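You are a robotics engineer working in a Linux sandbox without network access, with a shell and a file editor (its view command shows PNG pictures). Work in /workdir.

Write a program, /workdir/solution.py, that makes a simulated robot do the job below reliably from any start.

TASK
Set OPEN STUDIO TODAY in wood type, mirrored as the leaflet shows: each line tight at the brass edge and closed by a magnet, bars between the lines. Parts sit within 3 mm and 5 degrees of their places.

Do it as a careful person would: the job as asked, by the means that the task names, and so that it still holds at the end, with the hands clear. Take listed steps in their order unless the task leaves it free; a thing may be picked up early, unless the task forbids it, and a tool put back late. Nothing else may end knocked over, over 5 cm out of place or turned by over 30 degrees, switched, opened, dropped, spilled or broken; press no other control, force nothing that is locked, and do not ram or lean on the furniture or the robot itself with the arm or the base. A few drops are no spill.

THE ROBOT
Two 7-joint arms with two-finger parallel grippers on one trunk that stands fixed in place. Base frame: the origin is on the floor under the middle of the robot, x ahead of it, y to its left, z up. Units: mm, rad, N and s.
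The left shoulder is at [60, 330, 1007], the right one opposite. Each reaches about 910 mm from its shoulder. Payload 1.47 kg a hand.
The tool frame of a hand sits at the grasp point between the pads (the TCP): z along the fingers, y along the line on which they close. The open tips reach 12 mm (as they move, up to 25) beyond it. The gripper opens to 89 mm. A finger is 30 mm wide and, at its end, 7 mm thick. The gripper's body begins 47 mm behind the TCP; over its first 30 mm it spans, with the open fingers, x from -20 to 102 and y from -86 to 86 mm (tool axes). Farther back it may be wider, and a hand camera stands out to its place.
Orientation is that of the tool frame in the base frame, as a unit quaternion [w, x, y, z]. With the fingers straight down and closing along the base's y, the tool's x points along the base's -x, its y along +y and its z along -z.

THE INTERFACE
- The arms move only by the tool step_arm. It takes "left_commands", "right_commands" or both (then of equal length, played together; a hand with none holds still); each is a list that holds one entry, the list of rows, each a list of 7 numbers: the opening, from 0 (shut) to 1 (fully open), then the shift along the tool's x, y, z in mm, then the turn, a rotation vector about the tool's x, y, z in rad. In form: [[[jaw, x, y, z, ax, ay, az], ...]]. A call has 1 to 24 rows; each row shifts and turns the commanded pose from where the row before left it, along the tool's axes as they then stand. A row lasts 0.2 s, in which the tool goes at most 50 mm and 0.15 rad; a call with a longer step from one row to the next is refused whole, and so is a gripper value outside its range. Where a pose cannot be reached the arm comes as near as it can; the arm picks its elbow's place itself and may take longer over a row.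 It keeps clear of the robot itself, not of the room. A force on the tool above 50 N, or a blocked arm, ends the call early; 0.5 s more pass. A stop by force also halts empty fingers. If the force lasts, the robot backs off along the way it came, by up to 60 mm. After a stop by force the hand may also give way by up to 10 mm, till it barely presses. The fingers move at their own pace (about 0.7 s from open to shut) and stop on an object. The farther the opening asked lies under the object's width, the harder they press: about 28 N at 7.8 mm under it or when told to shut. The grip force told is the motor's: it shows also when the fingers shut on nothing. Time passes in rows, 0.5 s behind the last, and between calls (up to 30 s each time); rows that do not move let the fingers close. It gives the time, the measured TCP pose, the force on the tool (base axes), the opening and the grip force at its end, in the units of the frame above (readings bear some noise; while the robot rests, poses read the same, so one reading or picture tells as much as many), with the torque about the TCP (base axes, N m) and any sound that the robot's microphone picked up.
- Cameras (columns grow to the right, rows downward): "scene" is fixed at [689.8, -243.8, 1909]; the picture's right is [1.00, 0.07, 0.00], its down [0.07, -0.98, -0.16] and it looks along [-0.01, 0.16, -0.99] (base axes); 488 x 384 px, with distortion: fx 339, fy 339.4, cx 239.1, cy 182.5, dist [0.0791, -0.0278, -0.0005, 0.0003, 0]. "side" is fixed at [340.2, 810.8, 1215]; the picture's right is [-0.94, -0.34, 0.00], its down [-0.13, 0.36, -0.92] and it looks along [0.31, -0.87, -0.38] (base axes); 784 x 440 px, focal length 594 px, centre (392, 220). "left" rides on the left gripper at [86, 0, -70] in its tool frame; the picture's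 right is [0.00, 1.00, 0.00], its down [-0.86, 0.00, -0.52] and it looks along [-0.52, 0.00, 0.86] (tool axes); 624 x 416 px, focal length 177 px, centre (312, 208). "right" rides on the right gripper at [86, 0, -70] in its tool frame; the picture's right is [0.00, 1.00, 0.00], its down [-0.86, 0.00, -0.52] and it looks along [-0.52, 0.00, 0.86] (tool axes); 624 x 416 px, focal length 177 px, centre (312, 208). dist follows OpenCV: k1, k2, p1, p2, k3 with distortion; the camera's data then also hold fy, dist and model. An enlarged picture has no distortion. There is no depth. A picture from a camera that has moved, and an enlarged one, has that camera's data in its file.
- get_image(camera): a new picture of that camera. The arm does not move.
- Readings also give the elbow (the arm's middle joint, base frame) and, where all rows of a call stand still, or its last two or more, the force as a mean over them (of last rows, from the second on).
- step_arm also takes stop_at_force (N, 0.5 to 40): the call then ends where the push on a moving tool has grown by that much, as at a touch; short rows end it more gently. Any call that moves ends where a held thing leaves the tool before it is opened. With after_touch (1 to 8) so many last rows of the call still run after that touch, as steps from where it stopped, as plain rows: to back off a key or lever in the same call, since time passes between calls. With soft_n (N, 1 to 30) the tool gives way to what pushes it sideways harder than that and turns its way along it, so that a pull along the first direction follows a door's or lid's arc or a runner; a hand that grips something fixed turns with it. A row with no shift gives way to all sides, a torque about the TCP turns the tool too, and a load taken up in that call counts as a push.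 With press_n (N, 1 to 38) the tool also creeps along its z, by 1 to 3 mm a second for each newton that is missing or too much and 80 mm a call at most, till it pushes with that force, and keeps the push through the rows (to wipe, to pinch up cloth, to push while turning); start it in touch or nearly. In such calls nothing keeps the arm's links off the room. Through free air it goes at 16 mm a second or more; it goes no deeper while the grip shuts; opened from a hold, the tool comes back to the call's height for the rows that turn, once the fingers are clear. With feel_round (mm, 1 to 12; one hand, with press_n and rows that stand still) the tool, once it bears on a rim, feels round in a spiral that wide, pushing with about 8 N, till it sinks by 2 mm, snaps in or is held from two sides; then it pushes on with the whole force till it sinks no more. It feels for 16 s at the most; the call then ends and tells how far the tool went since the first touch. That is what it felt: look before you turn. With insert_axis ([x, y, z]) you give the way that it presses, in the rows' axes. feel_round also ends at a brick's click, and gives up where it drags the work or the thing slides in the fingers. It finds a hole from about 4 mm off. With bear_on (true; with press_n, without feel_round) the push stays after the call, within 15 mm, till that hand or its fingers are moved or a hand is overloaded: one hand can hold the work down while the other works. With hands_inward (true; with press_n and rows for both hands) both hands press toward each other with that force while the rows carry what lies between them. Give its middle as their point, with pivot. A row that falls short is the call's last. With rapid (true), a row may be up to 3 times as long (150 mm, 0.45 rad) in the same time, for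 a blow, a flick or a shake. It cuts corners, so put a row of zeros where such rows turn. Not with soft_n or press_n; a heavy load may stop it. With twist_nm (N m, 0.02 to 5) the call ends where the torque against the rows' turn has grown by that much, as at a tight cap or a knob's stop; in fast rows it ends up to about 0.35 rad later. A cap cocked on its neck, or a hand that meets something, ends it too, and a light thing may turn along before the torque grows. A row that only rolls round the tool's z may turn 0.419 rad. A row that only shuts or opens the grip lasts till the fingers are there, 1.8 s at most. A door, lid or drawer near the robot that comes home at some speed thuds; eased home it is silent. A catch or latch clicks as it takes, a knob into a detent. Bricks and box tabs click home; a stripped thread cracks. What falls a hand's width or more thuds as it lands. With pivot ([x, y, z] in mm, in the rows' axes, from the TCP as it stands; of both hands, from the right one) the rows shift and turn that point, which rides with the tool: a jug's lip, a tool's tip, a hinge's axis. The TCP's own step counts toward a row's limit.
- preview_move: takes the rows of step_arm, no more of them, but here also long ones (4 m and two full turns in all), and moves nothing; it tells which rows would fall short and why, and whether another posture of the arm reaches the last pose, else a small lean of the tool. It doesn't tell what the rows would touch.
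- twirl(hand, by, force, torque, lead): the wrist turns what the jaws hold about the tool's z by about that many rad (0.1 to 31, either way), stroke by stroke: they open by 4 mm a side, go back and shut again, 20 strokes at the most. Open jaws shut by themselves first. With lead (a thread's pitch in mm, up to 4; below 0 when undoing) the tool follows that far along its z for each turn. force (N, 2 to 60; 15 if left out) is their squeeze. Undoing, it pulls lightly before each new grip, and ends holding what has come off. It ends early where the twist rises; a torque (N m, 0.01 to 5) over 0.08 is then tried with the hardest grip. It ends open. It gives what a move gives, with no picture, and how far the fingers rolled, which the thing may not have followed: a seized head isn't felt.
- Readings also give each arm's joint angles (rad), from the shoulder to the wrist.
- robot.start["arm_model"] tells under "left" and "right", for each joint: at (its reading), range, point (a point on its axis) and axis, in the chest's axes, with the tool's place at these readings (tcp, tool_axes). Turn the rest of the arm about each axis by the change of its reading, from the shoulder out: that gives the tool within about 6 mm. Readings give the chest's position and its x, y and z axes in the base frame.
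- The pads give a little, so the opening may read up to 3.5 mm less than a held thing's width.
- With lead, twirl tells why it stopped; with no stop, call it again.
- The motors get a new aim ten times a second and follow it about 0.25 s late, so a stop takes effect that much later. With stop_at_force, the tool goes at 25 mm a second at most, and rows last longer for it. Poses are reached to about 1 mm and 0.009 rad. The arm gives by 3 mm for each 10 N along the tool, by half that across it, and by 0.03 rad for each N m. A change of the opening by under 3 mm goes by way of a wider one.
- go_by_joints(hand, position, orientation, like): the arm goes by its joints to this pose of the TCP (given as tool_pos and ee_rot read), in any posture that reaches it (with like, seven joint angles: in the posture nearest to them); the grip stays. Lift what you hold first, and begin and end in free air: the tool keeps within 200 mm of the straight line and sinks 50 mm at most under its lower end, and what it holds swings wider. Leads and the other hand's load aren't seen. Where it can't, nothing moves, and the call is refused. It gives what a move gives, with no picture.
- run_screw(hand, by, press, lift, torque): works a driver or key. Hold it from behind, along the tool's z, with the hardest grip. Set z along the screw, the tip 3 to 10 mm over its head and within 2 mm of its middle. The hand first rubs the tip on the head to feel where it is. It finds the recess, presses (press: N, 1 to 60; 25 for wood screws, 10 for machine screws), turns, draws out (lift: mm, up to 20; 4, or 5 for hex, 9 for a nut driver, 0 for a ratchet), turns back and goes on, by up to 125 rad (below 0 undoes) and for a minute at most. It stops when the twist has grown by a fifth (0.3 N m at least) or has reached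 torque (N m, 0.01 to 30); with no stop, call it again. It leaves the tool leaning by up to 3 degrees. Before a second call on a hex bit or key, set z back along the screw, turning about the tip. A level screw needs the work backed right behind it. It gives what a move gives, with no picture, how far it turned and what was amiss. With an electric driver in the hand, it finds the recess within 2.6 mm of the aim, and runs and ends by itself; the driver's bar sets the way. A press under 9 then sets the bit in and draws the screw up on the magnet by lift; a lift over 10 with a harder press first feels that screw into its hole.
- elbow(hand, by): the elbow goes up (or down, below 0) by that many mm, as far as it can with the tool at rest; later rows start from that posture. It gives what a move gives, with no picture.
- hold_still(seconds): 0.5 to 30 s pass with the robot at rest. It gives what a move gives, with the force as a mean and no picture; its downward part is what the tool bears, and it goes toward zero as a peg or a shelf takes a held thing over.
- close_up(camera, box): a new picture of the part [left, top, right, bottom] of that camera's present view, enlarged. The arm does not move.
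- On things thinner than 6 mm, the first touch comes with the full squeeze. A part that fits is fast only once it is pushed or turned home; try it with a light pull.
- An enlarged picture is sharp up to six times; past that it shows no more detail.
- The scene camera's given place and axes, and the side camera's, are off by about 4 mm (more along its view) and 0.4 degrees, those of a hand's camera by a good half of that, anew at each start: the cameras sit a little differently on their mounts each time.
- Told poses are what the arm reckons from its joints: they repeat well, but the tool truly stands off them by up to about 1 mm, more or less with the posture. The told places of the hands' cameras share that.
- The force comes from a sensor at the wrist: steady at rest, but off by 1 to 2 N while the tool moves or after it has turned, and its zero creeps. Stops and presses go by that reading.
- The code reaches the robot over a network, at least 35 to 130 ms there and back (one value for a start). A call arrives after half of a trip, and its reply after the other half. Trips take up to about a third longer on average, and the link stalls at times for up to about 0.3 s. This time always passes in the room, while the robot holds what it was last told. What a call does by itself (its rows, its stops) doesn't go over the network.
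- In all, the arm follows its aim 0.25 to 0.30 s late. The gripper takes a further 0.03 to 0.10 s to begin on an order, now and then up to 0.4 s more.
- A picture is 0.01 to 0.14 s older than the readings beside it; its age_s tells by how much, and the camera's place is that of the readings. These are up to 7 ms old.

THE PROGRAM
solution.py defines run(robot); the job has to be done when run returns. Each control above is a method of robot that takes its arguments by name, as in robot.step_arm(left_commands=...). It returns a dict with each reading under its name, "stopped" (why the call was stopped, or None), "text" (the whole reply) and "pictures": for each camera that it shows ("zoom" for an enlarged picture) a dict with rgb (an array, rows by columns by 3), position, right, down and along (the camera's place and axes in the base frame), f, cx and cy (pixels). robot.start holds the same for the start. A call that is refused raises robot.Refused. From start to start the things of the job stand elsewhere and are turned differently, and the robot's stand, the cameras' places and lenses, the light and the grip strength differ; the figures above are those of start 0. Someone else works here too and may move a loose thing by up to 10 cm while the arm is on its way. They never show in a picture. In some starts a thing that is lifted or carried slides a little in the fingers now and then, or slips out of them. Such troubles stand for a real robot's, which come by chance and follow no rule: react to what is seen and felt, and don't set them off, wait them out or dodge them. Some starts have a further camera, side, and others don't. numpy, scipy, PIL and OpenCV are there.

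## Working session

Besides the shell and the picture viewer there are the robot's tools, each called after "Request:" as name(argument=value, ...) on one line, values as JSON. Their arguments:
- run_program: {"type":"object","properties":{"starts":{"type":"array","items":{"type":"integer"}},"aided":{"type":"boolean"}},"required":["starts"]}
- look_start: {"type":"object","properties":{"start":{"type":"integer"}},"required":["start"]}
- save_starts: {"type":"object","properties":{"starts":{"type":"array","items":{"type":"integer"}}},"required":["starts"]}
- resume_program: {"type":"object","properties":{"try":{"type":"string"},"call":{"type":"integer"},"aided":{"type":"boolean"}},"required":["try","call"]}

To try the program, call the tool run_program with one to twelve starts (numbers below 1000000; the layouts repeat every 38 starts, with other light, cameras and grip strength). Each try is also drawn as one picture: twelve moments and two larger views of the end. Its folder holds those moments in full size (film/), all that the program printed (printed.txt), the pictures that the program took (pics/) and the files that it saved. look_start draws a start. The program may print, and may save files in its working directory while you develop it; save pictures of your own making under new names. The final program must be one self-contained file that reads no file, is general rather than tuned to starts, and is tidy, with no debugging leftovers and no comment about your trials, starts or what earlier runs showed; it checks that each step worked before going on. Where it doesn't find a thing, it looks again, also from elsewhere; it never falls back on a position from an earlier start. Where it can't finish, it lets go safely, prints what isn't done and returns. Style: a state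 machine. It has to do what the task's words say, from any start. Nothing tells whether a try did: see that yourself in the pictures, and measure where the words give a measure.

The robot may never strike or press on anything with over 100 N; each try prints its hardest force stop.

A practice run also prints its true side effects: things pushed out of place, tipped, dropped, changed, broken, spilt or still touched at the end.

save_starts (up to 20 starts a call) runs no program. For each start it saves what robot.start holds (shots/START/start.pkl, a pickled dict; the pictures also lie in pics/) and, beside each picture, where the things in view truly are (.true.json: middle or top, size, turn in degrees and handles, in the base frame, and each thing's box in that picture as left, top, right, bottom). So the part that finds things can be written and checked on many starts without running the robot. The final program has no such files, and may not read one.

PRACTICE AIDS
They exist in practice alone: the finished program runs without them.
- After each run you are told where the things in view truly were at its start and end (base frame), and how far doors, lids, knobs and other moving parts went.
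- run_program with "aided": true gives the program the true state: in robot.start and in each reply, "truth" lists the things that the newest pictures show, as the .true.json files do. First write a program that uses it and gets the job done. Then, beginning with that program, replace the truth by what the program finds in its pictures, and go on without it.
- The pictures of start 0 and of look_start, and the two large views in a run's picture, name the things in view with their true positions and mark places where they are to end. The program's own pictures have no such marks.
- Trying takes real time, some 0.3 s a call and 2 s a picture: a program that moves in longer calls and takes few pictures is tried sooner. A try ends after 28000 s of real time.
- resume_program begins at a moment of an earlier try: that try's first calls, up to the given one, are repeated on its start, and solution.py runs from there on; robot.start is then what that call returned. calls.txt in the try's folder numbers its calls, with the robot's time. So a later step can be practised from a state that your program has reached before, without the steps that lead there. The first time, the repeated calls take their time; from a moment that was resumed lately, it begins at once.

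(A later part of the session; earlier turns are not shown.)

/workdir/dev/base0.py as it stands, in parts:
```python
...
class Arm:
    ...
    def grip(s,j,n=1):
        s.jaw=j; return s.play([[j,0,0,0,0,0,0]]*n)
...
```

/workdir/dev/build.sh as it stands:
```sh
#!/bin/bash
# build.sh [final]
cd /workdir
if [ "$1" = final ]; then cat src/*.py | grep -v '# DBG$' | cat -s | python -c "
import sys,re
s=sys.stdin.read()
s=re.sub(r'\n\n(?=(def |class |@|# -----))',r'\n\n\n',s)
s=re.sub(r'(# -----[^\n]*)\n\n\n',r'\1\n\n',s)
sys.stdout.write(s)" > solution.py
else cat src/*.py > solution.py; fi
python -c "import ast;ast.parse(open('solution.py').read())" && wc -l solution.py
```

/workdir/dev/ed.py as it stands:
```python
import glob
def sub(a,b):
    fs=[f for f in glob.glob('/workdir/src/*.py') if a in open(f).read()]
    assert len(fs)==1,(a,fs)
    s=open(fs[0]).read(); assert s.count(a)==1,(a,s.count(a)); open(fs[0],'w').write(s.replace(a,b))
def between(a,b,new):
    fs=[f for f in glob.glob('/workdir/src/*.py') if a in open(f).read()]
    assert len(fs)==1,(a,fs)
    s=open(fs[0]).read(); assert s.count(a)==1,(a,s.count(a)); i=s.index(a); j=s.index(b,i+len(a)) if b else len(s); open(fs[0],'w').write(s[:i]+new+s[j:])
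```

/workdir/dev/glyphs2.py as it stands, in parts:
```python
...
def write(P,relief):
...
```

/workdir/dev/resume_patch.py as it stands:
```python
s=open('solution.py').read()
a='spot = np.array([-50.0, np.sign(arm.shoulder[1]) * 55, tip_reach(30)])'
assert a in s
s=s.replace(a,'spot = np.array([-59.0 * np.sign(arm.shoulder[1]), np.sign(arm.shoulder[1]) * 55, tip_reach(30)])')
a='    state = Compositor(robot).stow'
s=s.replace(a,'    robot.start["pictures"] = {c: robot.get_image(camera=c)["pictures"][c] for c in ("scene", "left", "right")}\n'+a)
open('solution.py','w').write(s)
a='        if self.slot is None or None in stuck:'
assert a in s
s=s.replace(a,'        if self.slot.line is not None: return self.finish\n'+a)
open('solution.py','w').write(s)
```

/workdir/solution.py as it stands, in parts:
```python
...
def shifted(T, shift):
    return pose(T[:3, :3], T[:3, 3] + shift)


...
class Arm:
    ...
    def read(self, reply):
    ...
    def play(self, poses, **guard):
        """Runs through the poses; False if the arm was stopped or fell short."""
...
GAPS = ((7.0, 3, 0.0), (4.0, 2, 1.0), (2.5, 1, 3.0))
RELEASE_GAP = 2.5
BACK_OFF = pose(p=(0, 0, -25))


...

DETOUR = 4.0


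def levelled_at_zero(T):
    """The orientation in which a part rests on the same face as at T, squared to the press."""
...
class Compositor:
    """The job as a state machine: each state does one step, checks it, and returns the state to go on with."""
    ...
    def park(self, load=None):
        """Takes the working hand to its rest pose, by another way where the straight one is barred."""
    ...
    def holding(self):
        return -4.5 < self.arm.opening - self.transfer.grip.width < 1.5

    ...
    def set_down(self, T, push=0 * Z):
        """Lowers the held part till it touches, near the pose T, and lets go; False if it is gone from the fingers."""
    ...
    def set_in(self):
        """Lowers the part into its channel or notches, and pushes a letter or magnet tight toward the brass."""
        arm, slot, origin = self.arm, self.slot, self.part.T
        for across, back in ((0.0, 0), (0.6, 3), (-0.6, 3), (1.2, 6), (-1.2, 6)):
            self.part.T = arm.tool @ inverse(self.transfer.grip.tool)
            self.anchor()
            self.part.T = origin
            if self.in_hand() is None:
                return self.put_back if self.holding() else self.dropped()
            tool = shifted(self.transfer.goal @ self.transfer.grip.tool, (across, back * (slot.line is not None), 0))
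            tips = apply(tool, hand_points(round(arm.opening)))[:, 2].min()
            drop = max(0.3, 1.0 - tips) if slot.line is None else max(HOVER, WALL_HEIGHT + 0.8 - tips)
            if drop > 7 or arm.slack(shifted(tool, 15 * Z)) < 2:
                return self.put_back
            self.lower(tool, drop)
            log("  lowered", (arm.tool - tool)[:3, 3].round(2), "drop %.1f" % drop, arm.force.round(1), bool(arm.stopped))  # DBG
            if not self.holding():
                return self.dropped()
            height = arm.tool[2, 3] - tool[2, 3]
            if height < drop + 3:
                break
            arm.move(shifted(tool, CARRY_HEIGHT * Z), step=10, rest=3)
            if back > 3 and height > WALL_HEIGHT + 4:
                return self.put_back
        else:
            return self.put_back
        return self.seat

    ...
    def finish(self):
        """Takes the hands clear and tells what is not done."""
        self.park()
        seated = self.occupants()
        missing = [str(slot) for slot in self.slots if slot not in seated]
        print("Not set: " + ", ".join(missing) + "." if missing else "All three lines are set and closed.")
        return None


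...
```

```bash
cd /workdir; dev/build.sh final; grep -n "DBG\|log(\|note(\|open(\|pickle\|JOB\|CALLS\|truth\|start [0-9]\|trial" solution.py; awk 'length>120' solution.py | wc -l; python -m pyflakes solution.py 2>&1 | head; python -m pycodestyle --max-line-length=120 solution.py 2>&1 | head; sed -n 36,60p solution.py | cut -c1-125; sed -n '/--- .*views\|--- .*pictures\|class Lens/,/--- the parts/p' solution.py | head -400
```

```text
2321 solution.py
280:        level = np.log(colours + 12)
0
python3.13: No module named pyflakes
python3.13: No module named pycodestyle
SHOULDERS = {"left": np.array([60.0, 330.0, 1007.0]), "right": np.array([60.0, -330.0, 1007.0])}
ARM_SPAN, WRIST_BACK, WRIST_ASIDE = 649.0, 247.0, 76.0
ELBOW_OUT, ELBOW_UP = (-2.4, 0.85, 2.3, 2.27, -0.6, 1.55, 1.3), (-0.5, -0.45, 0.0, 2.3, 0.0, 1.3, 0.7)

# The type: each block's width and the outlines of its raised, mirrored letter as x, y, x, y, ...
RELIEF, UNDERSIZE = 3.0, 0.2
TYPE = {
    "O": (26,
          (-2, 18.3, -5.9, 17.5, -8.8, 15.5, -10.7, 12.3, -11.4, 7.8, -11.4, -7.7, -10.6, -12.3, -8.6, -15.3, -5.8,
           -17.3, -2, -18.3, 2, -18.3, 5.8, -17.4, 8.7, -15.4, 10.7, -12.3, 11.4, -7.8, 11.4, 7.7, 10.6, 12.3, 8.7,
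           15.4, 5.9, 17.4, 2, 18.3),
          (1.3, 14.1, 3.2, 13, 4.2, 10.1, 4.1, -10, 3.2, -13, 1.2, -14.1, -1.3, -14.1, -3.2, -13.2, -4.1, -10.2, -4.2,
           10.1, -3.2, 13, -1.2, 14.1)),
    "P": (23,
          (9.9, 18.4, 1, 18.3, -3, 17.7, -6.5, 15.9, -8.9, 12.8, -9.9, 8.5, -9.8, 2.4, -8, -2.8, -4.9, -5.6, -1, -6.8,
           3.4, -7.2, 3.5, -18.3, 9.9, -18.2),
          (3.5, -3.1, -0.1, -2.7, -2.4, -0.6, -3.2, 3.3, -3.2, 10, -2.1, 13, 0, 14.2, 3.4, 14.4)),
    "E": (20,
          (-8.4, 13.9, 1.8, 14, 1.8, 3, -6.2, 3, -6.2, -1.4, 1.8, -1.4, 1.8, -14, -8.4, -14, -8.4, -18.4, 8.5, -18.3,
           8.4, 18.4, -8.4, 18.3)),
    "N": (28,
          (-12.3, -18.4, -6.3, -18.3, 6.4, 5.5, 5.7, -4.1, 5.7, -18.2, 12.4, -18.2, 12.3, 18.3, 6.3, 18.3, -6.1, -5.8,
           -5.6, 2.9, -5.5, 18.3, -12.3, 18.3)),
    "S": (22,
          (-3.9, 6.5, -3.7, 10.7, -2.6, 13.2, -0.5, 14.2, 2.1, 13.8, 3.5, 11.9, 3.2, 9.2, 1.3, 6.4, -6.1, -2.4, -8.7,
# --------------------------------------------------------------------------- pictures

class View:
    """A picture of a hand's camera, with the hand as it then stood."""

    def __init__(self, picture, arm):
        self.rgb = picture["rgb"].astype(np.float32)
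        self.f = picture["f"]
        self.centre = np.array([picture["cx"], picture["cy"]]) - 0.5
        u, _, v = np.linalg.svd(np.c_[picture["right"], picture["down"], picture["along"]])
        self.told = arm.base @ pose(u @ v, picture["position"])
        self.tool, self.opening, self.lens = arm.tool, arm.opening, arm.lens
        self._smooth, self._masks = None, {}

    @property
    def camera(self):
        return self.told @ self.lens.offset

    @property
    def smooth(self):
        """The picture without its grain and colour cast."""
        if self._smooth is None:
            self._smooth = cv2.GaussianBlur(self.rgb, (0, 0), 0.9) * self.lens.gain
        return self._smooth

    def pixels(self, seen):
        """Where points given in the camera's frame show."""
        return seen[..., :2] / np.maximum(seen[..., 2:], 1.0) * self.f + self.centre

    def project(self, points):
        return self.pixels(apply(inverse(self.camera), points))

    def on_plane(self, pixels, z):
        """Where the rays through the pixels meet the level plane at height z."""
        flat = (np.asarray(pixels, float) - self.centre) / self.f
        ray = np.concatenate([flat, np.ones_like(flat[..., :1])], -1) @ self.camera[:3, :3].T
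        eye = self.camera[:3, 3]
        return eye + ray * (z - eye[2]) / np.minimum(ray[..., 2:], -1e-3)

    def scale_at(self, point):
        """How many pixels a mm takes at a point."""
        return self.f / max((point - self.camera[:3, 3]) @ self.camera[:3, 2], 20.0)

    def contains(self, pixels, margin=3):
        size = np.array(self.rgb.shape[1::-1])
        return np.all((pixels >= margin) & (pixels < size - 1 - margin), -1)

    def plan(self, image, T, xs, ys):
        """The image as seen from above on the xy plane of T: rows along xs, columns along ys."""
        grid = np.stack(np.broadcast_arrays(xs[:, None], ys[None, :], 0.0), -1)
        u = self.project(apply(T, grid)).astype(np.float32)
        return cv2.remap(image, u[..., 0], u[..., 1], cv2.INTER_LINEAR)

    def mask(self, material, shade=1.0):
        """The pixels that have a material's colour; with shade under 1, also in deep shadow or white glare."""
        if (material, shade) not in self._masks:
            self._masks[material, shade] = self._mask(material, shade)
        return self._masks[material, shade]

    def _mask(self, material, shade):
        r, g, b = np.moveaxis(self.smooth, -1, 0)
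        warm = r - b
        hue = (g - b) / np.maximum(warm, 1)
        rich = warm / np.maximum(r, 1)
        blown = self.rgb[..., 0] > 235
        if material == "red":
            return (r - g > 40 * shade) & (blown | (rich > 0.42 * shade ** 0.3)) & (hue < 0.17)
        if material == "brown":
            return (warm > 18 * shade) & (rich > 0.36) & (hue >= 0.17) & (hue < 0.48)
        if material == "paper":
            return (np.minimum(r, b) > 110) & (np.abs(rich) < 0.25)
        plain = (warm > 28 * shade) & (r > 58 * shade) & (rich > 0.3) & (hue >= 0.41 * shade ** 0.2) & (hue < 1.1)
        glaring = (blown | (r > 170) & (rich > 0.3 * shade ** 0.7)) & (warm > 22) & (hue > 0.5)
        return plain | glaring | blown & (self.rgb[..., 1] > 235) & (shade < 1)

    def finger_boxes(self):
        """The hand's own parts, as boxes that may hide things."""
        return [(self.tool, low, high) for low, high in hand_boxes(self.opening)[:SEEN_HAND_BOXES]]


class Lens:
    """How a hand's camera truly sits and tints, against what is told."""

    def __init__(self):
        self.offset = np.eye(4)
        self.gain = np.ones(3, np.float32)

Edges = namedtuple("Edges", "points tangents inward")
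Fit = namedtuple("Fit", "x support count")
FIT_STEPS = np.array([0.01] * 3 + [1e-4] * 3)
READING_SPREAD = np.array([0.15] * 3 + [5e-4] * 3)
POSTURE_SPREAD = 4.5 * READING_SPREAD


def edge_profiles(view, T, edges, tint, reach):
    """The edge strength across each model edge, out to reach mm on both sides."""
    seen = apply(T, edges.points)
    u = view.pixels(seen)
    tangent = view.pixels(seen + 0.1 * edges.tangents @ T[:3, :3].T) - u
    normal = tangent[:, ::-1] * [1, -1] / np.maximum(np.linalg.norm(tangent, axis=1), 1e-9)[:, None]
    scale = view.f / np.maximum(seen[:, 2], 1.0)
    if tint is not None:
        inward = view.pixels(seen + 0.1 * edges.inward @ T[:3, :3].T) - u
        normal *= np.where((normal * inward).sum(1) < 0, -1, 1)[:, None]
    half = int(np.clip(np.ceil(2 * reach * np.median(scale)), 4, 40))
    step = np.maximum(0.5, reach * scale / half)
    offsets = np.arange(-half - 1, half + 2) * step[:, None]
    at = (u[:, None] + offsets[..., None] * normal[:, None]).astype(np.float32)
    colours = cv2.remap(view.smooth, at[..., 0], at[..., 1], cv2.INTER_LINEAR, borderMode=cv2.BORDER_REPLICATE)
    if tint is None:
        level = np.log(colours + 12)
        strength = np.linalg.norm(level[:, 2:] - level[:, :-2], axis=-1) * 100
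    else:
        level = colours @ np.float32(tint)
        strength = np.maximum(level[:, 2:] - level[:, :-2], 0)
    return u, normal, scale, offsets[:, 1:-1], strength


def nearest_edges(offsets, strength, floor):
    """The offset of the best edge in each profile, and whether there is a clear one."""
    closeness = 1 - 0.5 * np.linspace(-1, 1, strength.shape[1]) ** 2
    peak = np.zeros_like(strength, bool)
    peak[:, 1:-1] = (strength[:, 1:-1] >= strength[:, :-2]) & (strength[:, 1:-1] > strength[:, 2:])
    best = np.clip(np.argmax(strength * peak * closeness, 1), 1, strength.shape[1] - 2)
    rows = np.arange(len(best))
    left, mid, right = (strength[rows, best + k] for k in (-1, 0, 1))
    fraction = np.clip(0.5 * (right - left) / np.maximum(2 * mid - left - right, 1e-6), -0.5, 0.5)
    offset = offsets[rows, best] + fraction * (offsets[:, 1] - offsets[:, 0])
    return offset, peak[rows, best] & (mid > floor)


def fit_edges(model, views, place, spread, reaches, blockers=(), start=None):
    """Fits parameters x, of prior spread `spread`, so that the model's edges lie on the pictures' edges.

    place(x, view) gives the model's pose in the view's camera frame. Each entry of reaches is one
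    round, and tells how far (mm) edges are sought in it. Parameters come in sixes, as for twist().
    """
    spread = np.asarray(spread, float)
    free = np.flatnonzero(spread)
    x = np.zeros(len(spread)) if start is None else np.array(start, float)
    steps = np.resize(FIT_STEPS, len(x))
    sets, support, count = [], 0.0, 0
    for turn_number, reach in enumerate(reaches):
        if turn_number % 3 == 0:
            sets = [visible_edges(model, view, place(x, view), blockers) for view in views]
        jacobians, residuals, found, close = [], [], [], []
        for view, edges in zip(views, sets):
            if len(edges.points) < 4:
                continue
            u, normal, scale, offsets, strength = edge_profiles(view, place(x, view), edges, model.tint, reach)
            offset, clear = nearest_edges(offsets, strength, model.edge_floor)
            columns = []
            for i in free:
                nudged = x.copy()
                nudged[i] += steps[i]
                moved = view.pixels(apply(place(nudged, view), edges.points)) - u
                columns.append((moved * normal).sum(1) / scale / steps[i])
            jacobians.append(np.array(columns).T)
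            residuals.append(offset / scale)
            found.append(clear)
            close.append(clear & (np.abs(offset) < np.maximum(0.45 * scale, 1.2)))
        if not residuals:
            return Fit(x, 0.0, 0)
        J, r, found = np.vstack(jacobians), np.concatenate(residuals), np.concatenate(found)
        support, count = float(np.concatenate(close).mean()), len(r)
        width = max(0.3 * reach, 0.12)
        prior = 1 / spread[free] ** 2
        change = np.zeros(len(free))
        for k in range(4):
            weight = found / (1 + ((r - J @ change) / (width * (3 if k == 0 else 1))) ** 2) / (4 * width ** 2)
            change = np.linalg.solve(J.T @ (J * weight[:, None]) + np.diag(prior),
                                     J.T @ (weight * r) - prior * x[free])
        x[free] += change
    return Fit(x, support, count)


def fit_across(model, views, place, spread, slack, reaches, blockers=(), start=None):
    """As fit_edges, allowing for the hand to have stood off its readings by about `slack` at each view.

    The fit's parameters come in rows of six: those of `spread`, then a correction for each view.
    """
    n = len(spread)

    def loosened(x, view):
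        return twist(x[n:].reshape(-1, 6)[views.index(view)]) @ place(x[:n], view)

    start = np.r_[np.zeros(n) if start is None else start, np.zeros(6 * len(views))]
    fit = fit_edges(model, views, loosened, np.r_[spread, np.tile(slack, len(views))], reaches, blockers, start)
    return fit._replace(x=fit.x.reshape(-1, 6))


def visible_edges(model, view, T, blockers):
    """The model's edges that the view should show when the model has pose T in the camera's frame."""
    edges = model.edges(view, T, blockers)
    seen = apply(T, edges.points)
    keep = view.contains(view.pixels(seen)) & (seen[:, 2] > 20)
    keep &= ~hidden(view.camera[:3, 3], apply(view.camera, seen), view.finger_boxes() + list(blockers))
    return Edges(*(array[keep] for array in edges))


def fit_pose(model, views, T, spread, reaches, blockers=()):
    """Refines the pose T of a model; spread is along and about the model's own axes."""
    seen = {id(view): inverse(view.camera) @ T for view in views}
    fit = fit_edges(model, views, lambda x, view: seen[id(view)] @ twist(x), spread, reaches, blockers)
    return T @ twist(fit.x), fit


# --------------------------------------------------------------------------- the chase

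def chase_boxes(T=np.eye(4), top=WALL_HEIGHT):
    (xi, yi), (xo, yo) = CHASE_INNER, CHASE_OUTER
    spans = [((xi, xo), (-yo, yo)), ((-xi, xi), (yi, yo))] + [(tooth, (-BRASS_Y, yi)) for tooth in TEETH]
    return [(T, (min(s * x0, s * x1), min(s * y0, s * y1), BED_Z), (max(s * x0, s * x1), max(s * y0, s * y1), top))
            for (x0, x1), (y0, y1) in spans for s in (1, -1)]


def walls_near(point):
    return chase_boxes() if np.all(np.abs(point[:2]) < np.add(CHASE_OUTER, 50)) else []


class ChaseEdges:
    """Every crease of the chase, of whatever shade."""

    tint, edge_floor = None, 2.5

    def __init__(self):
        (xi, yi), (xo, yo), h, c, face = CHASE_INNER, CHASE_OUTER, WALL_HEIGHT, CHAMFER, -BRASS_Y
        lines = [((x, -88, z), (x, 88, z), 4) for x, z in ((xi, 0), (xi, h - c), (xi + c, h), (xo - c, h))]
        lines += [((-77, y, h), (77, y, h), 4) for y in (yi + c, yo - c)]
        for a, b in TEETH:
            lines += [((a + 2, y, z), (b - 2, y, z), 3) for y, z in ((face, 0), (face, h - c), (face + c, h))]
            for x, inward in ((a, 1), (b, -1)):
                if abs(x) < xi:
                    lines += [((x + inward * c, face + 1.5, h), (x + inward * c, yi - 0.5, h), 1.5),
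                              ((x, face + 0.5, 0), (x, yi - 0.5, 0), 2), ((x, face, 1), (x, face, h - 2), 2)]
        points = [along(a, b, spacing) for a, b, spacing in lines]
        tangents = np.vstack([np.tile(np.subtract(b, a) / np.linalg.norm(np.subtract(b, a)), (len(p), 1))
                              for (a, b, _), p in zip(lines, points)])
        points = np.vstack(points)
        self.points = np.vstack([points, points * [-1, -1, 1]])
        self.tangents = np.vstack([tangents, tangents * [-1, -1, 1]])
        self.solids = chase_boxes(top=WALL_HEIGHT - CHAMFER)

    def edges(self, view, T, _):
        keep = ~hidden(inverse(T)[:3, 3], self.points, self.solids)
        return Edges(self.points[keep], self.tangents[keep], self.tangents[keep])


class BrassEdges:
    """The outlines of the three brass pieces."""

    tint, edge_floor = (0.0, 1.0, -1.0), 4.0

    def __init__(self):
        self.pieces = [BoxOutline((a, -CHASE_INNER[1], 0), (b, BRASS_Y, WALL_HEIGHT - 0.3), 2.0) for a, b in TEETH]
        self.solids = chase_boxes(top=WALL_HEIGHT - CHAMFER)[:4]

    def edges(self, view, T, _):
        eye = inverse(T)[:3, 3]
        edges = Edges(*map(np.vstack, zip(*(piece.seen_from(eye) for piece in self.pieces))))
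        keep = ~hidden(eye, edges.points, self.solids)
        return Edges(*(array[keep] for array in edges))


class BoxOutline:
    """Points on the twelve edges of a box, which may be rounded."""

    def __init__(self, low, high, spacing, end_spacing=None, rounding=0.0):
        self.corners, self.rounding = corners(low, high), rounding
        middle, half = (np.add(low, high) / 2, np.subtract(high, low) / 2)
        rows = []
        for i, s, t in product(range(3), (1, -1), (1, -1)):
            axis, first, second = np.eye(3)[i], s * np.eye(3)[i - 1], t * np.eye(3)[i - 2]
            through, extent = middle + (first + second) * half, axis * (half - 0.7 - rounding)
            step = end_spacing if end_spacing and half[i] < half.max() else spacing
            rows += [(p, axis, first, second) for p in along(through - extent, through + extent, step)]
        self.points, self.tangents, self.first, self.second = np.moveaxis(np.array(rows), 1, 0)

    def seen_from(self, eye, without_base=False):
        """The outline of the faces that are turned to the eye, if need be without the base."""
        ray = eye - self.points
        faces = [((normal * ray).sum(1) > 0) & ~(without_base & (normal[:, 2] < 0))
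                 for normal in (self.first, self.second)]
        rim = faces[0] != faces[1]
        inward, outward = -(self.first + self.second)[rim], np.cross(self.tangents[rim], ray[rim])
        outward /= -np.linalg.norm(outward, axis=1, keepdims=True) * np.sign((outward * inward).sum(1, keepdims=True))
        points = self.points[rim] + self.rounding * (inward + outward)
        if without_base:
            base = inward[:, 2] > 0
            points[base], inward[base] = self.points[rim][base], Z
        return Edges(points, self.tangents[rim], inward)

CHASE, BRASS = ChaseEdges(), BrassEdges()
CHASE_CORNERS = corners((-CHASE_OUTER[0], -CHASE_OUTER[1], 0), (*CHASE_OUTER, WALL_HEIGHT))


def chase_guesses(view, z, count=3):
    """Poses at which the view shows three yellow pieces in a row, with a bare floor beside them; the best first."""
    cell, reach = 2.0, 460.0
    middle = view.on_plane(np.array(view.rgb.shape[1::-1]) / 2, z)
    ticks = np.arange(-reach, reach, cell)
    r, g, b = np.moveaxis(view.smooth, -1, 0)
    yellow = view.plan(np.maximum(g - b - np.abs(r - g), 0) / (g + 60), pose(p=middle + 8 * Z), ticks, ticks)
    bare = view.plan(np.float32((r - b < 0.2 * r + 10) & (r + b > 70)), pose(p=middle), ticks, ticks)
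    near = np.arange(-30.0, 31.0, cell)
    grid = np.stack(np.broadcast_arrays(near[:, None], near[None, :], 0.0), -1)
    floor = along((0, 26, 0), (0, 176, 0), 6)[:, None] + along((-65, 0, 0), (65, 0, 0), 8)
    guesses = []
    for yaw in range(0, 180, 4):
        x, y, _ = np.moveaxis(np.abs(grid @ turn(Z, yaw)), -1, 0)
        piece, around = (y < 4.5) & (x < 20), (y > 7) & (y < 16) & (x < 29) | (y < 7) & (x > 23) & (x < 29)
        single = cv2.filter2D(yellow, -1, np.float32(piece / piece.sum() - around / around.sum()))
        step = np.round(turn(Z, yaw)[:2, 0] * PITCH / cell).astype(int)
        score = np.min([np.roll(single, k * step, (0, 1)) for k in (-1, 0, 1)], 0)
        peaks = np.argwhere(score == cv2.dilate(score, np.ones((31, 31))))
        for (i, j), way in product(peaks[np.argsort(-score[tuple(peaks.T)])[:2]], (yaw, yaw + 180)):
            T = pose(turn(Z, way), middle + [ticks[i], ticks[j], 0])
            cells = np.clip(((apply(T, floor) - middle)[..., :2] + reach) / cell, 0, len(ticks) - 1).astype(int)
            bareness = bare[cells[..., 0], cells[..., 1]].mean()
            guesses.append((score[i, j] * bareness ** 3, T @ pose(p=(0, 4 - BRASS_Y, 0))))
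    chosen = []
    for score, T in sorted(guesses, key=lambda guess: -guess[0]):
        if score > 0.01 and all(distance(T, other) > 40 for other in chosen):
            chosen.append(T)
    return chosen[:count]


def fit_chase_coarsely(view, T):
    """The chase's level pose in a view, from a guess that may be some mm and degrees off."""
    T, _ = fit_pose(BRASS, [view], T, (15, 15, 0, 0, 0, 0.1), (9, 6, 4))
    T, _ = fit_pose(CHASE, [view], T, (3, 3, 6, 0, 0, 0.03), (4, 3, 2, 1.5))
    return fit_pose(CHASE, [view], T, (3, 3, 6, 0, 0, 0.02), (2, 1.5, 1, 0.7, 0.5))


def fit_chase_closely(views, blockers):
    """The chase's pose where it should be at the origin. Its ends have like edges side by side, so each is tried."""
    guesses = [pose(p=shift * Y) for shift in (0, -2.5, 2.5, -5, 5)] + [fit_chase_coarsely(views[0], np.eye(4))[0]]
    fits = [fit_pose(CHASE, views, T, (1.5, 1.5, 0.7, 0, 0, 0.004), (1.5, 1.0, 0.7, 0.6, 0.5), blockers)
            for T in guesses]
    return max(fits, key=lambda fit: fit[1].support - 0.015 * min(np.linalg.norm(fit[0][:3, 3]), 10))


def calibrate_lens(views, T):
    """Sets the lens's offset from views of the chase at several rolls; gives the chase's pose and the fit."""
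    lens = views[0].lens
    start = {id(view): inverse(view.camera) @ T for view in views}

    def place(x, view):
        return inverse(twist(x[:6])) @ start[id(view)] @ twist(x[6:])

    level, tilted = ((3, 3, 3, 0.005, 0.005, 0.005, 10, 10, 3, tilt, tilt, 0.05) for tilt in (0, 0.004))
    fit = fit_edges(BRASS, views, place, level, (8, 6, 4, 3, 2, 1.5))
    fit = fit_edges(CHASE, views, place, tilted, (4, 3, 3, 2, 2, 1.5, 1.5, 1, 1), start=fit.x)
    fit = fit_across(CHASE, views, place, tilted, READING_SPREAD, (1, 1, 0.8, 0.6, 0.5, 0.5), start=fit.x)
    lens.offset = lens.offset @ twist(fit.x[0])
    return T @ twist(fit.x[1] * [1, 1, 1, 0, 0, 1]), fit


def balance_white(views, T):
    """Sets the lens's gain so that the chase's floor shows grey."""
    floor = apply(T, along((-60, 0, 0), (60, 0, 0), 10)[:, None] + along((0, -70, 0), (0, 70, 0), 10)).reshape(-1, 3)
    samples = []
    for view in views:
        u = view.project(floor)
        u = u[view.contains(u) & ~hidden(view.camera[:3, 3], floor, view.finger_boxes())].astype(int)
        samples.append(view.rgb[u[:, 1], u[:, 0]])
    samples = np.maximum(np.vstack(samples), 1)
    views[0].lens.gain = np.float32(np.median(samples.mean(1, keepdims=True) / samples, 0))


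# --------------------------------------------------------------------------- the parts
```

```bash
cd /workdir; cat > /tmp/e1.py <<'EOF'
exec(open('dev/ed.py').read())
sub('''Edges = namedtuple("Edges", "points tangents inward")
''','''# --------------------------------------------------------------------------- fitting edges

Edges = namedtuple("Edges", "points tangents inward")
''')
sub('''DETOUR = 4.0


''','')
sub('''RELEASE_GAP = 2.5
''','''RELEASE_GAP = 2.5
DETOUR = 4.0
''')
sub('''        """Takes the hands clear and tells what is not done."""
        self.park()
        seated''','''        """Takes the hands clear."""
        if self.arm is not None:
            self.park()
        return self.report

    def give_up(self):
        """Returns a held part to where it came from, and ends the job."""
        if self.arm is not None and self.transfer and self.transfer.grip.width and self.holding():
            self.set_down(self.part.T)
        return self.finish

    def report(self):
        """Tells what is not done."""
        seated''')
sub('''    state = Compositor(robot).stow
    while state is not None:
        state = state()
''','''    job = Compositor(robot)
    after_refusal = {job.give_up: job.finish, job.finish: job.report}
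    state = job.stow
    while state is not None:
        try:
            state = state()
        except robot.Refused as refusal:
            print("A call was refused: {}".format(refusal))
            state = after_refusal.get(state, job.give_up)
''')
EOF
python /tmp/e1.py
python - <<'EOF'
s=open('/workdir/dev/build.sh').read()
s=s.replace("sys.stdout.write(s)","s=re.sub(r'(\\n    [^\\n]*)\\n\\n(?=[A-Z])',r'\\1\\n\\n\\n',s)\nsys.stdout.write(s)")
open('/workdir/dev/build.sh','w').write(s)
s=open('/workdir/dev/resume_patch.py').read()
s=s.replace("    state = Compositor(robot).stow","    job = Compositor(robot)")
open('/workdir/dev/resume_patch.py','w').write(s)
EOF
dev/build.sh final; python dev/unused.py; python - <<'EOF'
import re
L=open('/workdir/solution.py').read().split('\n')
for i,l in enumerate(L):
    if l and not l[0].isspace() and i>3:
        n=0
        while L[i-1-n]=='': n+=1
        prev=L[i-1-n]
        if n>2 or (n==1 and (prev.startswith(' ') or l.startswith(('def','class','@'))) and not prev.startswith('# --')): print(i+1,n,l[:50])
    if l!=l.rstrip(): print('ws',i+1)
print(repr('\n'.join(L[-32:])[-200:]))
EOF
grep -n "^ *#" solution.py; tail -48 solution.py; cp solution.py /tmp/final_candidate.py
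```

```text
2345 solution.py
unused def run
unused local edges {'view'}
unused local edges {'view'}
unused global run
'        try:\n            state = state()\n        except robot.Refused as refusal:\n            print("A call was refused: {}".format(refusal))\n            state = after_refusal.get(state, job.give_up)\n'
17:# The press: a chase with a channel for each line, on a steel bed that lies on the desk.
28:# The hands.
40:# The type: each block's width and the outlines of its raised, mirrored letter as x, y, x, y, ...
85:# --------------------------------------------------------------------------- geometry
170:# --------------------------------------------------------------------------- pictures
258:# --------------------------------------------------------------------------- fitting edges
380:# --------------------------------------------------------------------------- the chase
544:# --------------------------------------------------------------------------- the parts
648:# --------------------------------------------------------------------------- finding parts
1020:# --------------------------------------------------------------------------- the arms
1243:# --------------------------------------------------------------------------- planning
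1631:# --------------------------------------------------------------------------- the job
1653:    # ---- what is known
1699:    # ---- moving and looking
1883:    # ---- the states

    def inspect(self):
        """Measures the whole forme once more; whatever is off goes back to being chosen."""
        self.inspections += 1
        before = len(self.occupants())
        if not self.review() or self.inspections > 3:
            return self.finish
        if len(self.occupants()) == before and all(part.match >= SEEN for part in self.occupants().values()):
            return self.finish
        self.lost_at = np.zeros(3)
        return self.search

    def finish(self):
        """Takes the hands clear."""
        if self.arm is not None:
            self.park()
        return self.report

    def give_up(self):
        """Returns a held part to where it came from, and ends the job."""
        if self.arm is not None and self.transfer and self.transfer.grip.width and self.holding():
            self.set_down(self.part.T)
        return self.finish

    def report(self):
        """Tells what is not done."""
        seated = self.occupants()
        missing = [str(slot) for slot in self.slots if slot not in seated]
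        print("Not set: " + ", ".join(missing) + "." if missing else "All three lines are set and closed.")
        return None


def on_desk(spot, surveys):
    """Whether a spot lies in the stretch of desk that is searched; it grows from survey to survey."""
    extra = 50 * min(surveys, 2)
    return -150 < spot[0] < 215 + extra and abs(spot[1]) < 485 + extra


def run(robot):
    job = Compositor(robot)
    after_refusal = {job.give_up: job.finish, job.finish: job.report}
    state = job.stow
    while state is not None:
        try:
            state = state()
        except robot.Refused as refusal:
            print("A call was refused: {}".format(refusal))
            state = after_refusal.get(state, job.give_up)
```

```bash
cd /workdir; cat > /tmp/e1.py <<'EOF'
exec(open('dev/ed.py').read())
sub('''        if self.arm is not None and self.transfer and self.transfer.grip.width and self.holding():
''','''        if self.transfer and self.transfer.grip.width and self.transfer.arm.jaw == 0 and self.holding():
''')
EOF
python /tmp/e1.py; dev/build.sh final; cp solution.py /tmp/final_candidate.py; python - <<'EOF'
s=open('/workdir/solution.py').read()
a='    job = Compositor(robot)'
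s=s.replace(a,'    robot.start["pictures"] = {c: robot.get_image(camera=c)["pictures"][c] for c in ("scene", "left", "right")}\n'+a)
a='        arm, slot, origin = self.arm, self.slot, self.part.T\n'
assert a in s
s=s.replace(a,a+'        arm.play([shifted(arm.aim, 80 * Z)])\n')
open('/workdir/solution.py','w').write(s)
EOF
```

```text
2345 solution.py
```

Request:
resume_program(try="028_start73", call=1)

```text
start 73: the program ran to its end; ended at 168 s after 101 calls; force stops 0; side effects: none; picture: runs/029_start73/film.png
truly, at the start (base frame, mm): spacing bar middle [627.0, -202.0, 764.0], turned 0.0 degrees; spacing bar middle [627.0, 92.0, 764.0], turned 0.0 degrees; letter o block middle [698.0, 227.0, 770.0], turned -52.0 degrees; letter p block middle [545.0, -440.0, 762.0], turned -117.0 degrees; letter e block middle [701.0, 368.0, 762.0], turned -139.0 degrees; letter n block middle [782.0, -105.0, 762.0], turned 145.0 degrees; red block magnet middle [700.0, 315.0, 767.0], turned -163.0 degrees; letter s block middle [604.0, -449.0, 762.0], turned -161.0 degrees; letter t block middle [659.0, 169.0, 770.0], turned 93.0 degrees; letter u block middle [731.0, -440.0, 762.0], turned -44.0 degrees; letter d block middle [644.0, 272.0, 770.0], turned -179.0 degrees; letter i block middle [655.0, -292.0, 770.0], turned 101.0 degrees; letter o block middle [569.0, 375.0, 762.0], turned -27.0 degrees; red block magnet middle [699.0, -376.0, 769.0], turned -90.0 degrees; letter t block middle [515.0, 331.0, 762.0], turned -170.0 degrees; letter o block middle [807.0, -217.0, 762.0], turned -121.0 degrees
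truly, at the end (base frame, mm): spacing bar middle [627.0, -202.0, 764.0], turned 0.0 degrees; spacing bar middle [627.0, 92.0, 764.0], turned 0.0 degrees; letter o block middle [698.0, 227.0, 770.0], turned -52.0 degrees; letter p block middle [545.0, -440.0, 762.0], turned -117.0 degrees; letter e block middle [701.0, 368.0, 762.0], turned -139.0 degrees; letter n block middle [782.0, -105.0, 762.0], turned 145.0 degrees; red block magnet middle [700.0, 315.0, 767.0], turned -163.0 degrees; letter s block middle [604.0, -449.0, 762.0], turned -161.0 degrees; letter t block middle [659.0, 169.0, 770.0], turned 93.0 degrees; letter u block middle [731.0, -440.0, 762.0], turned -44.0 degrees; letter d block middle [644.0, 272.0, 770.0], turned -179.0 degrees; letter i block middle [655.0, -292.0, 770.0], turned 101.0 degrees; letter o block middle [569.0, 375.0, 762.0], turned -27.0 degrees; red block magnet middle [699.0, -376.0, 769.0], turned -90.0 degrees; letter t block middle [515.0, 331.0, 762.0], turned -170.0 degrees; letter o block middle [807.0, -217.0, 762.0], turned -121.0 degrees
A call was refused: row 1 steps farther than a row can; nothing moved
Not set: a bar, a bar, the O of OPEN, the P of OPEN, the E of OPEN, the N of OPEN, the magnet of OPEN, the S of STUDIO, the T of STUDIO, the U of STUDIO, the D of STUDIO, the I of STUDIO, the O of STUDIO, the magnet of STUDIO, the T of TODAY, the O of TODAY, the D of TODAY, the A of TODAY, the Y of TODAY, the magnet of TODAY.
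```

```bash
cd /workdir; dev/build.sh final; cmp solution.py /tmp/final_candidate.py && md5sum solution.py
```

```text
2345 solution.py
4eec2b511cd988d03e2c396a3f0d4840  solution.py
```

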